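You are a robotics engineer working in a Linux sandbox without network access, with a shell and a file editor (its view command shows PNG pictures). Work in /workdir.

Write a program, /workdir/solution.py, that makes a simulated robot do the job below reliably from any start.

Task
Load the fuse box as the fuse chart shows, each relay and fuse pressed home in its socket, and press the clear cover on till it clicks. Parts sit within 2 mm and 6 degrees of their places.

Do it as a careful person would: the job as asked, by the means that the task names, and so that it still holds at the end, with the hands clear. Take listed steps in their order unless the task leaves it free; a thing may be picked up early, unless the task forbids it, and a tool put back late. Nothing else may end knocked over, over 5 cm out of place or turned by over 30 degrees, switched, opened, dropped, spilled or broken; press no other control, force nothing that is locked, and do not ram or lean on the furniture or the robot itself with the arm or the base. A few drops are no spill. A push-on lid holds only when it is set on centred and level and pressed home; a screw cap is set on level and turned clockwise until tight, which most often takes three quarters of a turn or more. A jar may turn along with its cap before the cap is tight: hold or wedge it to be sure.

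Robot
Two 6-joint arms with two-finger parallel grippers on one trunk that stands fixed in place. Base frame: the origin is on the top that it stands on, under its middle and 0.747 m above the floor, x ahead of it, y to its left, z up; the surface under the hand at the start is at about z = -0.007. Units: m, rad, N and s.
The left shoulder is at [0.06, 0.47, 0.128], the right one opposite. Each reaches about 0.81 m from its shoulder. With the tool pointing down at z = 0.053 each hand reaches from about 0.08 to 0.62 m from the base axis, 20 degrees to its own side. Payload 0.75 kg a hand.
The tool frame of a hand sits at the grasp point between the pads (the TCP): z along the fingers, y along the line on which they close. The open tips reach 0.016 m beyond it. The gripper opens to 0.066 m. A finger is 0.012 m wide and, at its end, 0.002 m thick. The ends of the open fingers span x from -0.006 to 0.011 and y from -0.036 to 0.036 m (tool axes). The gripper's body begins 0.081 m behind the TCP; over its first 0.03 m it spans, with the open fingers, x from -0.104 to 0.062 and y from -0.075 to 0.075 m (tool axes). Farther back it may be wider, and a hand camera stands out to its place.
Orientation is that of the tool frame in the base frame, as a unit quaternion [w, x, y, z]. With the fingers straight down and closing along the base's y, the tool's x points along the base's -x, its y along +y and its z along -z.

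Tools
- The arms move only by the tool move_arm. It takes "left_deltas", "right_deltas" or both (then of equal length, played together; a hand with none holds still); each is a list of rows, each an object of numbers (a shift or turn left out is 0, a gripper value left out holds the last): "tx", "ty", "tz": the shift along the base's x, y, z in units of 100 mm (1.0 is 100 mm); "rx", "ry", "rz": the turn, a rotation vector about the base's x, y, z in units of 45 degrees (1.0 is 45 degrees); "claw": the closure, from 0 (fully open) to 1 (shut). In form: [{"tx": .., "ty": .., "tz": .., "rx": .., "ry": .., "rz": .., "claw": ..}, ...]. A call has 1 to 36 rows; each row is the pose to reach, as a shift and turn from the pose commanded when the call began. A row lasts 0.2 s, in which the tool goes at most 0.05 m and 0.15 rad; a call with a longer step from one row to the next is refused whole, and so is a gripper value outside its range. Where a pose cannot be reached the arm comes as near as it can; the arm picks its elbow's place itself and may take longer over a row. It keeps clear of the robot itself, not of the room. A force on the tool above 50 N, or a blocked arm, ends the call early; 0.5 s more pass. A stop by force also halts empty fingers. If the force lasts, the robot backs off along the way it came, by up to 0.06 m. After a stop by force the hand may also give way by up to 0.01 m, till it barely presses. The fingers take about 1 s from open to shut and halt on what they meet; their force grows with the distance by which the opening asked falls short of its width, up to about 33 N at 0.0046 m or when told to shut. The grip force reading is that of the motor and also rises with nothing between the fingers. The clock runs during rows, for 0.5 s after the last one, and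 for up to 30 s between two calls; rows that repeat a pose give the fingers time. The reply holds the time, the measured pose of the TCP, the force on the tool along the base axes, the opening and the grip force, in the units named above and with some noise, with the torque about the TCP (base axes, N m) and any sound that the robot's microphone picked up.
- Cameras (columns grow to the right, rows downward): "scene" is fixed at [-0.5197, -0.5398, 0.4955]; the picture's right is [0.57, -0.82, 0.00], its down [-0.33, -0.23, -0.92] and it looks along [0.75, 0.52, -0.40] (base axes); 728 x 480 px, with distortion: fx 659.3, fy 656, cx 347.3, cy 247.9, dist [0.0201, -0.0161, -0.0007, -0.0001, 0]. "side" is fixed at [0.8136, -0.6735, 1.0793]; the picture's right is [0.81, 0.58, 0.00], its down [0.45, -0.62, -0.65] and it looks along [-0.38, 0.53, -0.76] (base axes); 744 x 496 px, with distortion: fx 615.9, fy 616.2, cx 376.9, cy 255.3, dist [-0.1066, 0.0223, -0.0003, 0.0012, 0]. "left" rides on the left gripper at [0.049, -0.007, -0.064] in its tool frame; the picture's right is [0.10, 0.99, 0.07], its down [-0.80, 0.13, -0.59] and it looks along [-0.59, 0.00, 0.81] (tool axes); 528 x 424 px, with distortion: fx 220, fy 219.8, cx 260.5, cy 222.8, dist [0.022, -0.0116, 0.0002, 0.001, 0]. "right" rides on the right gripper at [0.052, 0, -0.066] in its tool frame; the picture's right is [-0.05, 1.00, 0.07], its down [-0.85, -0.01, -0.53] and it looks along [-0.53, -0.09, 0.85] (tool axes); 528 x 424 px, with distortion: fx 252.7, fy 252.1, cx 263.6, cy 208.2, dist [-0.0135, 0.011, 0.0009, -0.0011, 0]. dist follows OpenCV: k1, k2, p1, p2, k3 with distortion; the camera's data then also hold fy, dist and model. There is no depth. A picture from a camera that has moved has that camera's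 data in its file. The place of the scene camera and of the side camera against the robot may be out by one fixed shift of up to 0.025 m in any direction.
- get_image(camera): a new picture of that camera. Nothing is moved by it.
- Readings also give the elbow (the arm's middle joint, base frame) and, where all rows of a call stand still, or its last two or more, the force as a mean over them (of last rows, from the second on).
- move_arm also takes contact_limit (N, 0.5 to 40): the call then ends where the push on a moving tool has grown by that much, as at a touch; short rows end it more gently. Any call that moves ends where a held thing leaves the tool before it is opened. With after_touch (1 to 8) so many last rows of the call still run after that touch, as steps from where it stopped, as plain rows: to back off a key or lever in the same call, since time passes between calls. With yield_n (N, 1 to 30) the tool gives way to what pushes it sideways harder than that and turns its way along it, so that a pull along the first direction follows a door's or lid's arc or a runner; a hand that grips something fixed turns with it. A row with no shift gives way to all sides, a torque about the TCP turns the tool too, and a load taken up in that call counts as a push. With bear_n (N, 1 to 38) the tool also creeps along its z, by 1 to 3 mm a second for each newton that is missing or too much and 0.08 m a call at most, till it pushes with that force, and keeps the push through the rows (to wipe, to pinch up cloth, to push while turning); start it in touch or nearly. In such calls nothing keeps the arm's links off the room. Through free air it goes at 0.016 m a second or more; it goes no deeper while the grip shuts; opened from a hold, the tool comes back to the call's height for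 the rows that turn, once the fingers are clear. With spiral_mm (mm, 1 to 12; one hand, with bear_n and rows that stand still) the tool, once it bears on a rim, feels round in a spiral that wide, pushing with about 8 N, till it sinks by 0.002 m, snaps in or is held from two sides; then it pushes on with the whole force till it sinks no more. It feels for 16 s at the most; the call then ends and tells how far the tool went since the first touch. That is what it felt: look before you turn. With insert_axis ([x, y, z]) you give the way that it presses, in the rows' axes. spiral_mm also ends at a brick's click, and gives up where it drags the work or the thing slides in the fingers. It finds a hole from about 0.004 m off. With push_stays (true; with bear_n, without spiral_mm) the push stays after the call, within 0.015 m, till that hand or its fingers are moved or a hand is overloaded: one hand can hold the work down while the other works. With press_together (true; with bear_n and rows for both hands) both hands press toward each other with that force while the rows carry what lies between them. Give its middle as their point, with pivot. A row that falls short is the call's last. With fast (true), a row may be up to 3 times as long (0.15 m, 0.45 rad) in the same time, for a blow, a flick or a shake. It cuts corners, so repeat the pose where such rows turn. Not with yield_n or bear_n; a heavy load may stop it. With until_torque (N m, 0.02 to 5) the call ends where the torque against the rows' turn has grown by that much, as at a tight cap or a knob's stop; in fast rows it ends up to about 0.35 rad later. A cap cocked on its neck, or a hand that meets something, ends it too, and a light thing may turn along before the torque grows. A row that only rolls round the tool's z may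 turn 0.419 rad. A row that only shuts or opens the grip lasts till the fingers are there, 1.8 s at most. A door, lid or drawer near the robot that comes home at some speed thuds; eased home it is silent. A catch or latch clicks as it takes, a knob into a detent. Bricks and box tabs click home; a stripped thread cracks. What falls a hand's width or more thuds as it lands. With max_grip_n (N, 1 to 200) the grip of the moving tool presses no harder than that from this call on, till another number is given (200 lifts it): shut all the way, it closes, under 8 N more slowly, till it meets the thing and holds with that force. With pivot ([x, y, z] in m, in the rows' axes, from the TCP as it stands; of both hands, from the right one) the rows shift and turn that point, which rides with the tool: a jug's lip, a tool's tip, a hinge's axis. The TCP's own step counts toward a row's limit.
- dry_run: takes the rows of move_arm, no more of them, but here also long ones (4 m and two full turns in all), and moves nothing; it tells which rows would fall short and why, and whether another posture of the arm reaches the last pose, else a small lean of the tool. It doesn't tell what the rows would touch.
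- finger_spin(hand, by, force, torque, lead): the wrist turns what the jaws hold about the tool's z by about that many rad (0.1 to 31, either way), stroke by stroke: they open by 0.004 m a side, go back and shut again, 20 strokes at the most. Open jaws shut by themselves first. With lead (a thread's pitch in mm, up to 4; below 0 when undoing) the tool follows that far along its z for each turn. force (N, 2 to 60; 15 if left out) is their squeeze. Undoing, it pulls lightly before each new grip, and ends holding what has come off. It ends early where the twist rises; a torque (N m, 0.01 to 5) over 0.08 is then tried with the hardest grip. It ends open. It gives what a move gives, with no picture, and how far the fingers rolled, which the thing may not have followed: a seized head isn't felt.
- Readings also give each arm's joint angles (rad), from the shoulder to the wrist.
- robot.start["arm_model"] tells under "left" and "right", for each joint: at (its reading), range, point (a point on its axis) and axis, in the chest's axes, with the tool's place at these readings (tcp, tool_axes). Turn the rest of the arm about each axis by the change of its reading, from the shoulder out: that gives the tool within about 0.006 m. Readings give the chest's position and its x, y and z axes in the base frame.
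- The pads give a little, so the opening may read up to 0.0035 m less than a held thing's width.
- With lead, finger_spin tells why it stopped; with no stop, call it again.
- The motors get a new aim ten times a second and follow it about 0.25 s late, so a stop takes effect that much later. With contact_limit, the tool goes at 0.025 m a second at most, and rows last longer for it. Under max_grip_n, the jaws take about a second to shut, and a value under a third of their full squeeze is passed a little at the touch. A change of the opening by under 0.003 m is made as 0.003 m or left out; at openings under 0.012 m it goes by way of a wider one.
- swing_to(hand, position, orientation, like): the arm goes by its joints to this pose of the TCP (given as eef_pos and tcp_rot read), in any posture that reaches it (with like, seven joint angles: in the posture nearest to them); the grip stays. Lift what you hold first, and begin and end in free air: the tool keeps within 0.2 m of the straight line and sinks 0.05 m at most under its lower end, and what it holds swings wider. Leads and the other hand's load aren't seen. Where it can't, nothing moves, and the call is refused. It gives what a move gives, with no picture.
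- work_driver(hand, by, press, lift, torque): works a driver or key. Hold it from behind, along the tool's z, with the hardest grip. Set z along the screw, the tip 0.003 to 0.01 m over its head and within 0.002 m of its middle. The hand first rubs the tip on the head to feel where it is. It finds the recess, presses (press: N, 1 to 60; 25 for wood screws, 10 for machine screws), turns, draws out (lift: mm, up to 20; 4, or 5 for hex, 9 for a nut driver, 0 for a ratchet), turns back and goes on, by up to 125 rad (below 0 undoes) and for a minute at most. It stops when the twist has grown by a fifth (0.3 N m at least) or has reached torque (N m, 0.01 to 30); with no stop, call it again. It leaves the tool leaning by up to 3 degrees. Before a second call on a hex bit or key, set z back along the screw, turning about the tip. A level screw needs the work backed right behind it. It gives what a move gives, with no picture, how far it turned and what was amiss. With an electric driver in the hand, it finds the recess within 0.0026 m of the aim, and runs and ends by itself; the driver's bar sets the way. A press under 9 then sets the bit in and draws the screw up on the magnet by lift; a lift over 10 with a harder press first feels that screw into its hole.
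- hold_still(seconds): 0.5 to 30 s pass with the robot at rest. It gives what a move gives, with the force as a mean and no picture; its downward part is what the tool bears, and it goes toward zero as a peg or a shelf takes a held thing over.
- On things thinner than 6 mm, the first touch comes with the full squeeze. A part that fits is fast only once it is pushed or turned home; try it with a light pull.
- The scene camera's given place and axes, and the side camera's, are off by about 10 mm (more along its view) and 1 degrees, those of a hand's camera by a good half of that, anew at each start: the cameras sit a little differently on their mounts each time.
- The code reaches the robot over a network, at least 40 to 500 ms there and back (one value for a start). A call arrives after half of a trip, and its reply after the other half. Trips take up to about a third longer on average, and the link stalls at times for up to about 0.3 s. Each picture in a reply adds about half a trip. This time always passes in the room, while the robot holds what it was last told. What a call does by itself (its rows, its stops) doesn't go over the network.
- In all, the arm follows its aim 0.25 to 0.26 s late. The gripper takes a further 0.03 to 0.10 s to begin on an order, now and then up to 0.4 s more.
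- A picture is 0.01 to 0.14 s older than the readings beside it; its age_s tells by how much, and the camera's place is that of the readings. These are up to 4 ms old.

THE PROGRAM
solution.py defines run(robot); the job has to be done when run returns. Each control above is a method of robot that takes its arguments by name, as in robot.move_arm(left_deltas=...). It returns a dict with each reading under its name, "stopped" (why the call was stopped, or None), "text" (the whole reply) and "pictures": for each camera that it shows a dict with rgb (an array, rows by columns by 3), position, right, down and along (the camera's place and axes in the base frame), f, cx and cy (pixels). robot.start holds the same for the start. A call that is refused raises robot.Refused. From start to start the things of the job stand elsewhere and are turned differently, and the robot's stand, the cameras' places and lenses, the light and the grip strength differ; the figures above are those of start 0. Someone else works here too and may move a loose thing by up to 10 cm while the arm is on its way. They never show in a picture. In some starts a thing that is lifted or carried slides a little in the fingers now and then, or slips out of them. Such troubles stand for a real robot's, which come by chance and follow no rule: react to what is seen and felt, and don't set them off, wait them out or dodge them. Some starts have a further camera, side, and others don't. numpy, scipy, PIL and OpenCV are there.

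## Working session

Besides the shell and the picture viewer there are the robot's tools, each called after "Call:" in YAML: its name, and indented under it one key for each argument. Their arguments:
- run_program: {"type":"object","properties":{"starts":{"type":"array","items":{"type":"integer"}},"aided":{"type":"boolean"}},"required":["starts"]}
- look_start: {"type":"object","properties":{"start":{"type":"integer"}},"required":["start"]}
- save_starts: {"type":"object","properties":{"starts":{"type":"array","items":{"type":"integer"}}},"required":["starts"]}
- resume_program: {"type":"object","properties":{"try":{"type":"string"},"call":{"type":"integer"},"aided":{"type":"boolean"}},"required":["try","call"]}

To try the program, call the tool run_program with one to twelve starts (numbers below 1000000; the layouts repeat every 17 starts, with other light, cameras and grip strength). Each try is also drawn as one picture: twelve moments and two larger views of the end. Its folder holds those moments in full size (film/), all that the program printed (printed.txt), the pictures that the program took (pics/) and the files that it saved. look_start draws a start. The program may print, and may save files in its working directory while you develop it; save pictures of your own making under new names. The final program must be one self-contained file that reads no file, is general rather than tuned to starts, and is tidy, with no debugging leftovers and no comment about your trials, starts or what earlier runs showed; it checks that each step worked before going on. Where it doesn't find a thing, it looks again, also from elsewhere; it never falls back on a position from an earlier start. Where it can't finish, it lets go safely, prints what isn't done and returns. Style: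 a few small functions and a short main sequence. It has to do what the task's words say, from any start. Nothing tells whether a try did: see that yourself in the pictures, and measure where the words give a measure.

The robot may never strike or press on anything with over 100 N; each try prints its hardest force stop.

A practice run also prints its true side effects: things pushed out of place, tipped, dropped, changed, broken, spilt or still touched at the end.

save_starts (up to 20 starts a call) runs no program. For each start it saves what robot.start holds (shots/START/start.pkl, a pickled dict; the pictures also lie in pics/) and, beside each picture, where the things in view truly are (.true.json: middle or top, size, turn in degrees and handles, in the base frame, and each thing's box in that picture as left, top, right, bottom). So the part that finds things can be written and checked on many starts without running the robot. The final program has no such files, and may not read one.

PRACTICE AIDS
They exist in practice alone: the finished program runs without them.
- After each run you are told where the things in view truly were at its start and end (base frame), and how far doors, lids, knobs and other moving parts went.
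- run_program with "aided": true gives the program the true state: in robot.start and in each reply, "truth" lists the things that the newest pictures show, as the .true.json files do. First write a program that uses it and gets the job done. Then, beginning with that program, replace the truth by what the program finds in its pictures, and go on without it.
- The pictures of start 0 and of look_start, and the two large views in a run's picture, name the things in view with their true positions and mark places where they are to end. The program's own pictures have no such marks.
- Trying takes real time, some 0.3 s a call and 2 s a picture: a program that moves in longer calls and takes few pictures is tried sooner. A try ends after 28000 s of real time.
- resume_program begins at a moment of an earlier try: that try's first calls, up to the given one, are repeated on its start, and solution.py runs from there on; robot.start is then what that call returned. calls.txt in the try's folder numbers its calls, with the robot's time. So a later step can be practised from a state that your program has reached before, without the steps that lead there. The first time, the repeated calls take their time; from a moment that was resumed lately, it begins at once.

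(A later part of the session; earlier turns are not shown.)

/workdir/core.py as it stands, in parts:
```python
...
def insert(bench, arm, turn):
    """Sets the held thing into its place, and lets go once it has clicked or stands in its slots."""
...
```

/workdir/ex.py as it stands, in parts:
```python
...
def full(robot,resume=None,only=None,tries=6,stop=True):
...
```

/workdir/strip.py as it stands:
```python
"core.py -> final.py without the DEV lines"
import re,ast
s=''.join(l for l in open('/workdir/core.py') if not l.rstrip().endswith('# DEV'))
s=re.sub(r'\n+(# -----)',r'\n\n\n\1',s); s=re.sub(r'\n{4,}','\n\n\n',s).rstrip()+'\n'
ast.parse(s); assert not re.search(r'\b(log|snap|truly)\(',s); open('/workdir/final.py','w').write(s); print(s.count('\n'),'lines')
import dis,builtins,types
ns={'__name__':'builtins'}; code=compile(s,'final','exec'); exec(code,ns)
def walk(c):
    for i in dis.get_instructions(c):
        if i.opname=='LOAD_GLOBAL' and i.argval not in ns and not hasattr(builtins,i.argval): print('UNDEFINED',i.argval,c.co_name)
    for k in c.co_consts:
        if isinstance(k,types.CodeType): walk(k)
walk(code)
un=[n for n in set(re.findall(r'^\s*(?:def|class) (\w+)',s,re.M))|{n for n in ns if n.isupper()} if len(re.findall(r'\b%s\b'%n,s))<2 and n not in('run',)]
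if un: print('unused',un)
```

```bash
cd /workdir && ls && cat solution.py && cat build.sh && cat ex.py && wc -l src/*.py final.py && ls runs | tail -8
```

```text
__pycache__
a.py
att.py
b.py
b2.pkl
b8.pkl
ba0.pkl
ba1.pkl
ba7.pkl
boxba.py
build.sh
c.py
cal0.py
cal1.py
cd.py
cd2.py
core.py
dev.py
dims.py
ds.py
e1.py
ed.py
ex.py
final.py
fing0.py
jl.py
kin.py
lag.py
lag2.py
lg.sh
lib0.py
log.txt
mk.py
old
pic.py
pics
pp.py
prep.py
pu.py
pv.py
rd.py
rec.py
replay.py
replay019.py
rim.py
rim2.py
rim3.py
runs
shots
sm.py
solution.py
src
start0
strip.py
sv.py
sv2.py
t.py
tc.py
tp.py
tr.py
v
vis0.py
import sys; sys.path.insert(0,'/workdir')
from ex import *
import ex
def run(robot):
    old=ex.attach
    def att(*a):
        b,r=old(*a); b.stale=True; return b,r
    ex.attach=att
    full(robot,resume='/workdir/runs/032_start35/s1370.pkl',tries=6,stop=True)
#!/bin/bash
cd /workdir; cat src/[a-y]_*.py > core.py
python strip.py
"experiment helpers"
import sys; sys.path.insert(0,'/workdir')
from dev import *
from rec import Rec
import os
BB=[]
def attach(robot,f):
    b=pickle.load(open(f,'rb')); r=Rec(robot); r.n=b.calls; r.G=getattr(b,'G',None)
    for a in b.arms:
        a.robot=r
        if 'left_eef_pos' in robot.start: a.reply=robot.start
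    return b,r
def keep(b):
    r=b.arms[0].robot; b.calls=r.n
    for a in b.arms: a.robot=None
    b.fixed=np.float32(b.fixed); b.ground=np.float32(b.ground)
    pickle.dump(b,open('s%d.pkl'%r.n,'wb'))
    for a in b.arms: a.robot=r
def snap(tag,views,shape,T):
    os.makedirs('snaps',exist_ok=True); a=views[0].arm; R=a.robot
    pickle.dump(dict(tag=tag,n=R.n,arm=a.name,views=[{k:(cv2.imencode('.png',x)[1] if k=='rgb' else x) for k,x in v.__dict__.items() if k not in('arm','labels')}|{'hand':v.arm.name} for v in views],name=shape.name,socket=shape.socket,T=T,prior=shape.T,held=a.held,truth=R.truth,G=R.G,box=BB[-1].box.T,seated=[p.seated for p in BB[-1].parts]),open('data.pkl','ab'))
    for k,v in enumerate(views):
        uv=v.pixels(carry(T,shape.corners.reshape(-1,3))); n=int(np.clip(np.ptp(uv,axis=0).max()*1.7,40,420))
        u=(uv.min(0)+uv.max(0))/2
        if n==420: n,u=528,np.array([264,212])
        im=overlay(v,[shape.outline(v,T)[0]],u,(n,n),max(1,320/n))
        n=getattr(v.arm.robot,'n',0); cv2.putText(im,'%d %s'%(n,tag),(2,16),0,.6,(255,255,0),2); cv2.imwrite('snaps/%04d_%s%d.jpg'%(n,tag,k),im[...,::-1])
core.snap=snap

def true_box(r):
    t=[t for t in r.truth or [] if t['name']=='fuse box']
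    return pose(t[0]['centre'][:2]+[t[0]['foot_top_z'][0]],Z*np.radians(t[0]['yaw'])) if t else None
def anchor(b):
    r=b.arms[0].robot
    if true_box(r) is not None: b.G=r.G=b.box.T@inv(true_box(r))
def truly(arm,thing,T):
    r=arm.robot
    if getattr(r,'G',None) is None or not r.truth or isinstance(thing,Cover): return ''
    if not isinstance(thing,Part): return '| box %s'%((inv(T)@r.G@true_box(r))[:3,3]*1e3).round().astype(int) if true_box(r) is not None else ''
    c=Z*(thing.size[2]-thing.blade)/2; t=min(r.truth,key=lambda t:norm(carry(inv(T)@r.G,np.array(t['centre']))-c)); d=carry(inv(T)@r.G,np.array(t['centre']))-c
    return '| true %s tilt %d/%d'%((d*1e3).round().astype(int),t['tilt'],np.degrees(np.arccos(T[2,2]))+.5) if norm(d)<.025 else '| none'
core.truly=truly
def full(robot,resume=None,only=None,tries=6,stop=True):
    core.TRIES=tries
    if resume: b,r=attach(robot,resume)
    else:
        r=Rec(robot); b=set_up([Arm(r,h) for h in ('left','right')]); anchor(b); keep(b)
    things=[*b.parts,b.cover]; BB.append(b); os.system('cp -n /workdir/core.py core_used.py')
    for i in only or range(17):
        p=things[i]
        if not p.home and (i<16 or all(p.home for p in b.parts)):
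            bring_home(b,p,load_part if i<16 else load_cover); keep(b)
            if stop and not p.home: break
    finish(b); keep(b); print('time',r.time)
   113 src/a_geometry.py
   191 src/b_arm.py
   158 src/c_box.py
   151 src/d_room.py
   292 src/e_parts.py
   237 src/f_bench.py
   208 src/g_plan.py
   465 src/h_do.py
  1777 final.py
  3592 total
035_start35
036_start35
037_start35
038_start35
039_start35
040_start35
041_start35
042_start35
```

```bash
cd /workdir && ./build.sh && cat > solution.py <<'E'
import sys; sys.path.insert(0,'/workdir')
from ex import *
def run(robot): full(robot,tries=7,stop=False)
E
cp -r src old/src042; cat src/a_geometry.py src/b_arm.py src/c_box.py
```

```text
1777 lines
"""Loads the fuse box as its chart shows and presses the cover on.

Lengths are in metres and angles in radians; a pose is a 4 x 4 matrix in the base frame.
"""
from collections import namedtuple
from contextlib import contextmanager, suppress
from dataclasses import dataclass
from functools import lru_cache
from itertools import product

import cv2
import numpy as np
from numpy.linalg import inv, norm
from scipy import ndimage
from scipy.optimize import least_squares, linear_sum_assignment
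from scipy.spatial import KDTree
from scipy.spatial.transform import Rotation

MM = 0.001
X, Y, Z = np.eye(3)


class Trouble(Exception):
    """A step did not work out."""


# ---------------------------------------------------------------- geometry

def pose(place=(0, 0, 0), turn=(0, 0, 0)):
    """The pose at a place, turned by a rotation vector."""
    T = np.eye(4)
    T[:3, :3] = cv2.Rodrigues(np.array(turn, float))[0]
    T[:3, 3] = place
    return T


def spin(axis, angle):
    return pose(turn=axis * angle)


def turn_of(T):
    return Rotation.from_matrix(T[:3, :3]).as_rotvec()


def carry(T, points):
    return points @ T[:3, :3].T + T[:3, 3]


def nudged(T, step):
    """The pose shifted by step[:3] and turned in place by step[3:]."""
    return pose(T[:3, 3] + step[:3], step[3:6]) @ pose(-T[:3, 3]) @ T


def unit(v):
    return v / (norm(v, axis=-1, keepdims=True) + 1e-12)


def heading(v):
    return np.arctan2(v[1], v[0])


def lattice(low, high, step):
    """Points that fill a block, its faces included."""
    axes = [np.linspace(a, b, int(np.ceil(abs(b - a) / step)) + 1) for a, b in zip(low, high)]
    return np.array(list(product(*axes)))


# ---------------------------------------------------------------- the arm's build

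UPPER_ARM, BEND = np.hypot(0.05955, 0.3), np.arctan2(0.05955, 0.3)
FOREARM, HAND = 0.3, 0.1998
JOINT_LOW = np.array([-3.05, -1.81, 0.42, -3.05, 0.2, -3.05])
JOINT_HIGH = np.array([3.05, 1.22, 3.1, 3.05, 2.19, 3.05])
DOWN = spin(Y, np.pi)
OPEN = 0.0661


def shoulder(side):
    return np.array([0.06, 0.47 * side, 0.1282])


def links(side, q):
    """The frames of the six joints and of the tool; side is 1 on the left and -1 on the right."""
    steps = [pose(shoulder(side), Z * q[0]), spin(Y, q[1] + BEND),
             pose(Z * UPPER_ARM, Y * (q[2] - BEND - np.pi / 2)), pose(X * FOREARM, X * q[3]),
             spin(Y, q[4]), spin(X, q[5]), pose(X * HAND, Y * np.pi / 2)]
    for i in range(1, 7):
        steps[i] = steps[i - 1] @ steps[i]
    return steps


def joints_for(side, T):
    """The joint angles for a tool pose, or NaN where it is too far."""
    wrist = T[:3, 3] - HAND * T[:3, 2] - shoulder(side)
    d = norm(wrist)
    if not 0.05 < d < UPPER_ARM + FOREARM:
        return np.full(6, np.nan)
    lift = np.arccos(wrist[2] / d) - BEND - np.arccos((UPPER_ARM**2 + d**2 - FOREARM**2) / (2 * UPPER_ARM * d))
    elbow = BEND + np.arccos((d**2 - UPPER_ARM**2 - FOREARM**2) / (2 * UPPER_ARM * FOREARM))
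    M = spin(Y, np.pi / 2 - lift - elbow) @ spin(Z, -heading(wrist)) @ T @ spin(Y, -np.pi / 2)
    return np.array([heading(wrist), lift, elbow, np.arctan2(M[1, 0], -M[2, 0]),
                     np.arccos(np.clip(M[0, 0], -1, 1)), np.arctan2(M[0, 1], M[0, 2])])


def jacobian(side, q, point=(0, 0, 0)):
    """How a point of the tool shifts (three rows) and turns (three rows) with each joint."""
    frames = links(side, q)
    at = carry(frames[6], np.array(point))
    axes = [F[:3, k] for F, k in zip(frames, (2, 1, 1, 0, 1, 0))]
    return np.array([np.r_[np.cross(a, at - F[:3, 3]), a] for a, F in zip(axes, frames)]).T


def log(*what): print(*[w.round(1) if isinstance(w, np.ndarray) else round(w, 2) if isinstance(w, float) else w for w in what], file=open('log.txt', 'a'))  # DEV
# ---------------------------------------------------------------- moving an arm

SAG = np.array([0, 0.038, 0.033, 0.1, 0.03, 0])
DRAG = np.array([0.005, 0.012, 0.007, 0.004, 0.003, 0.006])
STIFFNESS = np.array([150, 330, 260, 60, 70, 10])


def between(side, a, b, pace=1.0):
    """Rows from one set of joint angles to another, at a share of the full speed."""
    poses = [links(side, q)[6] for q in np.linspace(a, b, 9)]
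    steps = [inv(S) @ T for S, T in zip(poses, poses[1:])]
    rows = max(max(norm(S[:3, 3]) / 0.047, norm(turn_of(S)) / 0.142) * 8 for S in steps)
    return list(np.linspace(a, b, int(max(rows, abs(b - a).max() / 0.2) / pace) + 2)[1:])


class Arm:
    """One arm: what it was told, what it reads, what it holds, and how its readings and camera are off."""

    def __init__(self, robot, name):
        self.robot, self.name, self.reply = robot, name, robot.start
        self.side = 1 if name == "left" else -1
        self.told, self.heard = self.read(), ""
        self.other = self.load = self.held = self.last_seen = None
        self.stated_mount = inv(self.read_pose()) @ camera_pose(robot.start["pictures"][name])
        self.mount, self.offsets, self.shift = self.stated_mount, np.zeros(6), np.zeros(3)
        self.gain, self.table = np.ones(3), None

    def reading(self, what):
        return np.array(self.reply[f"{self.name}_{what}"])

    def width(self):
        return float(self.reading("gripper_width"))

    def read_pose(self):
        return pose(self.reading("eef_pos"), Rotation.from_quat(np.roll(self.reading("tcp_rot"), -1)).as_rotvec())

    def read(self):
        return joints_for(self.side, self.read_pose())

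    def place(self, q=None):
        """The true pose of the tool at these joint readings, or now."""
        return pose(self.shift) @ links(self.side, (self.read() if q is None else q) + self.offsets)[6]

    def solve(self, T):
        """The joint readings at which the tool truly has this pose."""
        return joints_for(self.side, pose(-self.shift) @ T) - self.offsets

    def reaches(self, T, spare=0.06):
        q = self.solve(T)
        return np.all((JOINT_LOW + spare < q) & (q < JOINT_HIGH - spare))

    def sag(self, q):
        return SAG * jacobian(self.side, q, -0.1 * Z)[2]

    def reset(self):
        """Tells the arm outright to stay where it is, so that later rows start from a known command."""
        self.told = self.read() + self.sag(self.read())
        T = links(self.side, self.told)[6]
        with suppress(self.robot.Refused):
            self.reply = self.robot.swing_to(
                hand=self.name, position=T[:3, 3].tolist(), like=self.reading("joint angles").tolist(),
                orientation=np.roll(Rotation.from_matrix(T[:3, :3]).as_quat(), 1).tolist())

    def rows(self, path, width=None):
        start = links(self.side, self.told)[6]
        claw = {} if width is None else {"claw": float(np.clip(1 - width / OPEN, 0, 1))}
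        poses = [links(self.side, q)[6] for q in path]
        deltas = [np.r_[(T - start)[:3, 3] * 10, turn_of(T @ inv(start)) * 4 / np.pi].tolist() for T in poses]
        return {f"{self.name}_deltas": [dict(zip(("tx", "ty", "tz", "rx", "ry", "rz"), d)) | claw for d in deltas]}

    def play(self, goals, pace=1.0, width=None):
        """Commands the joints through these angles."""
        path = [q for a, b in zip([self.told, *goals], goals) for q in between(self.side, a, b, pace)]
        while path:
            now, path = path[:36], path[36:]
            self.reply = self.robot.move_arm(**self.rows(now, width))
            self.told, self.heard = now[-1], self.heard + str(self.reply.get("heard", ""))
            if self.reply["stopped"] or "out of reach" in self.reply["text"]:
                log('  STOP', self.reply["stopped"], [l for l in self.reply['text'].split('\n') if 'reach' in l])  # DEV
                why = self.reply["stopped"] or norm((self.place() - self.place(self.told))[:3, 3]) > 0.025 and "out of reach"
                for arm in (self, self.other):
                    arm.reset()
                if why:
                    raise Trouble(f"the {self.name} arm stopped: {why}")

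    def glide(self, T, pace=0.3, push=0):
        """Goes straight to a nearby pose, past the joints' sag and friction, and then bears down by so many newtons."""
        now, start = self.read(), self.place()
        step = np.r_[(T - start)[:3, 3], turn_of(T @ inv(start))]
        poses = [nudged(start, step * t) for t in np.linspace(0.1, 1, int(norm(step[:3]) / 0.013) + 2)]
        if not all(self.reaches(P, -0.05) for P in poses):
            raise Trouble(f"the {self.name} arm does not reach there")
        path = [self.solve(P) for P in poses]
        way = np.tanh((path[-1] - now) / 0.001)
        lag = np.clip(self.told - now - self.sag(now), -2 * DRAG, 2 * DRAG)
        goals = [q + self.sag(q) + lag + way * np.maximum(DRAG - lag * np.sign(way), 0) for q in path]
        self.play(goals + [goals[-1] - push * jacobian(self.side, path[-1], 0.012 * Z)[2] / STIFFNESS], pace)

    def swung(self, q, height):
        """Joint angles that put the tool so much higher by a turn of the shoulder alone."""
        return q + np.eye(6)[1] * height / jacobian(self.side, q)[2, 1]

    def dip(self, depth):
        """Sinks by the shoulder alone, so that the other joints stay stuck and the tool keeps its aim."""
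        goal = (self.told + self.read() + self.sag(self.read())) / 2
        goal[1] = (self.swung(self.read(), -depth) + self.sag(self.read()) + DRAG)[1]
        self.play([goal, goal], 0.2)

    def relax(self):
        """Stops pushing."""
        self.play([self.read() + self.sag(self.read())])

    def hone(self, T, within):
        """Goes to a nearby pose and corrects until it is met within so many millimetres, or the tool stands on something."""
        points = np.zeros((1, 3)) if self.load is None else carry(self.held, self.load.corners[0])
        for step, slack in enumerate(np.geomspace(1, 2.6, 9) * MM):
            if norm(carry(self.place() - T, points) / within, axis=1).mean() > slack:
                if step == 6:
                    self.reset()
                self.glide(T)
                log('    hone', (self.place() - T)[:3, 3] * 1e3, self.reading("contact_force"))  # DEV
                if self.reading("contact_force")[2] > 18:
                    return self.relax()

    def grip(self, width):
        self.play([self.told], width=width)

    def clicked(self):
        return "snap" in self.heard or "click" in self.heard

    def look(self, *others):
        """A picture, in which the fingers of other arms may show."""
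        return View(self, self.robot.get_image(camera=self.name)["pictures"][self.name], others)


# ---------------------------------------------------------------- pictures

def camera_pose(picture):
    axes = np.column_stack([picture["right"], picture["down"], picture["along"]])
    return pose(picture["position"], Rotation.from_matrix(axes).as_rotvec())


class View:
    """A hand camera's picture, freed of distortion, and the joint readings it was taken at."""

    def __init__(self, arm, picture, others=()):
        self.arm, self.width, self.labels = arm, arm.width(), None
        self.others = [(other.place(), other.width()) for other in others]
        self.q = joints_for(arm.side, camera_pose(picture) @ inv(arm.stated_mount))
        self.K = np.array([[picture["f"], 0, picture["cx"]], [0, picture.get("fy", picture["f"]), picture["cy"]], Z])
        self.size = picture["rgb"].shape[1::-1]
        maps = cv2.initUndistortRectifyMap(self.K, np.array(picture.get("dist", np.zeros(5))), None, self.K,
                                           self.size, cv2.CV_32F)
        self.rgb = cv2.remap(picture["rgb"], *maps, cv2.INTER_LANCZOS4, borderMode=cv2.BORDER_REPLICATE)
        self.locate()

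    def locate(self):
        self.T = self.arm.place(self.q) @ self.arm.mount
        return self

    def pixels(self, points, T=None):
        """Where points show in the picture; those behind the camera land far outside."""
        T = self.T if T is None else T
        p = (points - T[:3, 3]) @ T[:3, :3]
        return p[..., :2] / np.maximum(p[..., 2:], 1e-4) * self.K[[0, 1], [0, 1]] + self.K[:2, 2]

    def inside(self, uv, margin=2):
        return np.all((uv > margin) & (uv < np.array(self.size) - 1 - margin), -1)


def sample(image, uv, how=cv2.INTER_LINEAR):
    """The picture's values at a table of pixel places."""
    return cv2.remap(image, np.clip(uv, -99, 9999).astype(np.float32), None, how)


def edges_near(view, image, points, along, outward, reach):
    """For points on a thing's edges: where the picture falls off outward, the edge normals, and the contrast."""
    uv = view.pixels(points)
    normal = unit((view.pixels(points + along * 1e-4) - uv)[:, ::-1] * [1, -1])
    normal *= np.sign(((view.pixels(points + outward * 1e-4) - uv) * normal).sum(1))[:, None]
    steps = np.arange(-reach - 1, reach + 1.01, 0.5)
    profile = sample(image, uv[:, None] + steps[:, None] * normal[:, None], cv2.INTER_CUBIC)
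    fall = profile[:, :-2] - profile[:, 2:]
    if fall.ndim == 3:
        fall = norm(fall, axis=2)
    k = (fall[:, 1:-1] * np.exp(-0.5 * (steps[2:-2] / reach)**2)).argmax(1) + 1
    a, b, c = (fall[np.arange(len(k)), k + i] for i in (-1, 0, 1))
    found = steps[k + 1] + np.clip(0.25 * (a - c) / np.minimum(a - 2 * b + c, -1e-6), -1, 1)
    return uv + found[:, None] * normal, normal, b * ((b >= a) & (b >= c) & view.inside(uv, reach + 2))


# ---------------------------------------------------------------- the box (millimetres, at its nominal size)

# The fuse chart, seen from the yellow label, from left to right and from the back row to the front.
CHART = [[("power", "black"), ("micro", "grey"), ("power", "black"), ("micro", "grey"), ("power", "black")],
         [("large", colour) for colour in ("orange", "yellow", "blue", "green", "red")],
         [("small", colour) for colour in ("red", "green", "blue", "tan", "yellow", "red")]]
ROWS = [(39, 43.9, 43.5), (39, 0, 43.5), (32, -40, 38)]  # pitch, y and height of each row's sockets
SOCKET_TOP = {"power": (32.35, 26.15), "micro": (27.4, 19.7), "large": (33.4, 13.3), "small": (23.3, 9.5)}
BODY = {"power": (28, 22, 26.8), "micro": (23, 15.5, 26), "large": (29.2, 8.9, 21.5), "small": (19.1, 5.1, 12.5)}
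BLADE = {"power": (6.3, 0.8, 11), "micro": (4.8, 0.8, 11), "large": (8.2, 0.8, 12.6), "small": (5.2, 0.65, 6.5)}
BLADE_PLACES = {"power": list(product((-8, 8), (-5.5, 5.5))), "micro": list(product((-6, 6), (-4, 4))),
                "large": [(-8.2, 0), (8.2, 0)], "small": [(-4.65, 0), (4.65, 0)]}
SOCKETS = [(kind, colour, np.array([(i - (len(row) - 1) / 2) * pitch, y, z]))
           for row, (pitch, y, z) in zip(CHART, ROWS) for i, (kind, colour) in enumerate(row)]


def box_patches(sockets):
    """Middle, size and brightness of each socket's top and slots."""
    for kind, _, middle in sockets:
        yield middle, np.array([*SOCKET_TOP[kind], 0]), 1
        for x, y in BLADE_PLACES[kind]:
            yield middle + (x, y, 0), np.array([BLADE[kind][0] + 1.6, 1.8, 0]), -1


def box_edges(sockets=SOCKETS):
    """Points on the patches' edges, with the way along the edge and the way to its dark side."""
    found = []
    for (middle, size, bright), s in product(box_patches(sockets), (-1, 1)):
        for t in np.linspace(-0.38, 0.38, 7) if bright > 0 else (-0.2, 0, 0.2):
            found.append(((middle + size * (t, s / 2, 0)) * MM, X, Y * s * bright))
        for t in np.linspace(-0.25, 0.25, 4) if bright > 0 else (0,):
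            found.append(((middle + size * (s / 2, t, 0)) * MM, Y, X * s * bright))
    return np.transpose(found, (1, 0, 2))


def plan_view(view, image, T, half, step):
    """The picture as laid onto the xy plane of a pose."""
    x, y = np.meshgrid(np.arange(-half[0], half[0]), np.arange(-half[1], half[1]))
    return sample(image, view.pixels(carry(T, np.dstack([x, y, 0 * x]) * step)))


def detail(image):
    return np.float32(image) - cv2.GaussianBlur(np.float32(image), (0, 0), 5)


def match_box(view, guess, half, turns):
    """Looks for the pattern of sockets around a guess; gives the match and where the sockets seem to be."""
    level = guess @ pose(Z * 0.042)
    grey = plan_view(view, cv2.GaussianBlur(view.rgb.min(2), (0, 0), 0.7), level, half, 2 * MM)
    grey, best = detail(np.sqrt(grey + np.indices(grey.shape)[0] % 2)), (-1, None)
    for turn, size in product(turns, np.arange(0.8, 1.22, 0.04)):
        S = spin(Z, turn)[:3, :3] * [size, size, 0]
        pattern = np.zeros((60, 100), np.uint8)
        for middle, extent, bright in box_patches(SOCKETS):
            if bright > 0:
                corners = (middle + extent * [[-.5, -.5, 0], [.5, -.5, 0], [.5, .5, 0], [-.5, .5, 0]]) @ S.T
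                cv2.fillConvexPoly(pattern, np.int32((corners[:, :2] / 2 + (50, 30)) * 16), 255, cv2.LINE_8, 4)
        _, match, _, at = cv2.minMaxLoc(cv2.matchTemplate(grey, detail(pattern), cv2.TM_CCOEFF_NORMED))
        if match > best[0]:
            shift = np.r_[np.add(at, (50, 30)) - half, 0] * 2
            best = match, carry(level, (np.array([s[2] for s in SOCKETS]) @ S.T + shift) * MM)
    return best


def fit_box(view, T, scale=1.0, reaches=(6, 4, 3, 2, 2)):
    """Lays the box's edges onto the picture; gives its pose and the edge points that fit."""
    points, along, outward = box_edges()
    grey = view.rgb.mean(2, dtype=np.float32)
    for reach in reaches:
        R = T[:3, :3].T
        uv, normal, contrast = edges_near(view, grey, carry(T, points * scale), along @ R, outward @ R, reach)
        seen = contrast > 6
        if seen.sum() < 30:
            return T, points[:0]

        def misses(step):
            return ((view.pixels(carry(nudged(T, step), points[seen] * scale)) - uv[seen]) * normal[seen]).sum(1)
        fit = least_squares(misses, np.zeros(6), loss="cauchy", f_scale=reach / 5, x_scale=[MM] * 3 + [0.01] * 3,
                            max_nfev=15)
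        T = nudged(T, fit.x)
    return T, points[seen][abs(fit.fun) < 0.6]


def sight_box(view, guess, half=(80, 60), turns=np.radians([-8, -4, 0, 4, 8])):
    """Finds the box in one picture, taking it to be of nominal size."""
    middles = np.array([s[2] for s in SOCKETS]) * MM
    uv = view.pixels(match_box(view, guess, half, turns)[1])
    step = least_squares(lambda s: np.r_[np.ravel(view.pixels(carry(nudged(guess, s), middles)) - uv), s[3:5] * 300],
                         np.zeros(6), loss="soft_l1").x
    return fit_box(view, nudged(guess, step))


def search_box(view):
    """Finds the box anywhere in front of the robot, turned any way."""
    guesses = [pose((0.3, 0, 0), Z * a) for a in np.radians(np.arange(0, 360, 5))]
    matches = sorted(((*match_box(view, G, (130, 130), [0]), G) for G in guesses), key=lambda m: -m[0])
    fits = [sight_box(view, pose(middles.mean(0) * (1, 1, 0), turn_of(G))) for _, middles, G in matches[:6]]
    return max(fits, key=lambda fit: len(fit[1]))


def calibrate(arms, views, guess):
    """Finds the joint offsets, arm places and camera mounts that make all pictures of the box agree.

    Gives the box's pose and its size against the nominal one.
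    """
    sightings = [(view, *sight_box(view, guess)) for view in views]
    marks = [(view, points[::12], view.pixels(carry(T, points[::12]))) for view, T, points in sightings if len(points) > 330]
    spread = np.r_[1, 1, 1, 1, 0.05, np.tile([0.04] * 5 + [0.003] * 3 + [0.006] * 3 + [0.03] * 3, 2)]

    def misses(x):
        for arm, e in zip(arms, x[5:].reshape(2, -1)):
            arm.offsets, arm.shift, arm.mount = np.r_[e[:5], 0], e[5:8], nudged(arm.stated_mount, e[8:])
        box = nudged(guess, np.r_[x[:3], 0, 0, x[3]])
        return [np.ravel(view.locate().pixels(carry(box, points * (1 + x[4]))) - uv) for view, points, uv in marks]

    x = np.zeros(len(spread))
    for limit in (2, 0.7, 0.7):
        if min(sum(view.arm is arm for view, _, _ in marks) for arm in arms) < 6:
            raise Trouble("the box was not seen well enough")
        x = least_squares(lambda x: np.concatenate(misses(x) + [x / spread / 2]), x,
                          x_scale=np.minimum(spread, 0.03), loss="soft_l1", f_scale=limit).x
        marks = [mark for mark, miss in zip(marks, misses(x)) if np.sqrt(np.mean(miss**2)) < limit]
    print('calibration rms', np.concatenate(misses(x)).std().round(2), len(marks))  # DEV
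    return nudged(guess, np.r_[x[:3], 0, 0, x[3]]), 1 + x[4]


def finger_point(side, width, up, across, out, flare=0.18):
    """A point of a finger: up from its tip, and from 0 to 1 across its pad and out from it."""
    x = (8.5 * MM + 0.27 * up) * across - (1.5 * MM + flare * up) * (1 - across)
    return np.array([x, side * (width / 2 + out * (MM + 0.3 * up)), 15.3 * MM - up])


def calibrate_roll(arm, views):
    """Finds the last joint's offset from where the open fingers show in the pictures."""
    view = views[0].locate()
    dark = -np.sqrt(np.percentile([v.rgb.mean(2, dtype=np.float32) for v in views], 85, axis=0)).astype(np.float32)
    places = [(side, OPEN, up, k, k) for side in (-1, 1) for k in (0, 1) for up in np.arange(2, 26) * MM]
    points = np.array([finger_point(*p) for p in places])
    along = unit(np.array([finger_point(s, w, 0, a, o) for s, w, _, a, o in places]) - points)
    outward = unit(points - np.array([finger_point(s, w, up, 0.5, 0.5) for s, w, up, _, _ in places]))
    tool = arm.place(view.q)

    def contrast(roll):
        inner, outer = sample(dark, view.pixels(carry(tool @ spin(Z, roll), points + outward * [[[-MM]], [[MM]]])))
        return np.mean(inner - outer)

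    T = tool @ spin(Z, max(np.arange(-0.25, 0.25, 0.01), key=contrast))
    uv, normal, _ = edges_near(view, dark, carry(T, points), along @ T[:3, :3].T, outward @ T[:3, :3].T, 4)
    x = least_squares(lambda x: np.r_[((view.pixels(carry(T @ pose(x[:3] * MM, Z * x[3]), points)) - uv) * normal).sum(1),
                                      x[:3]], np.zeros(4), loss="soft_l1").x
    roll = turn_of(inv(tool) @ T)[2] + x[3]
    print('roll', x[:3].round(1), np.degrees(roll).round(1))  # DEV
    arm.offsets[5] += roll
    arm.mount = spin(Z, -roll) @ arm.mount
    for view in views:
        view.locate()
```

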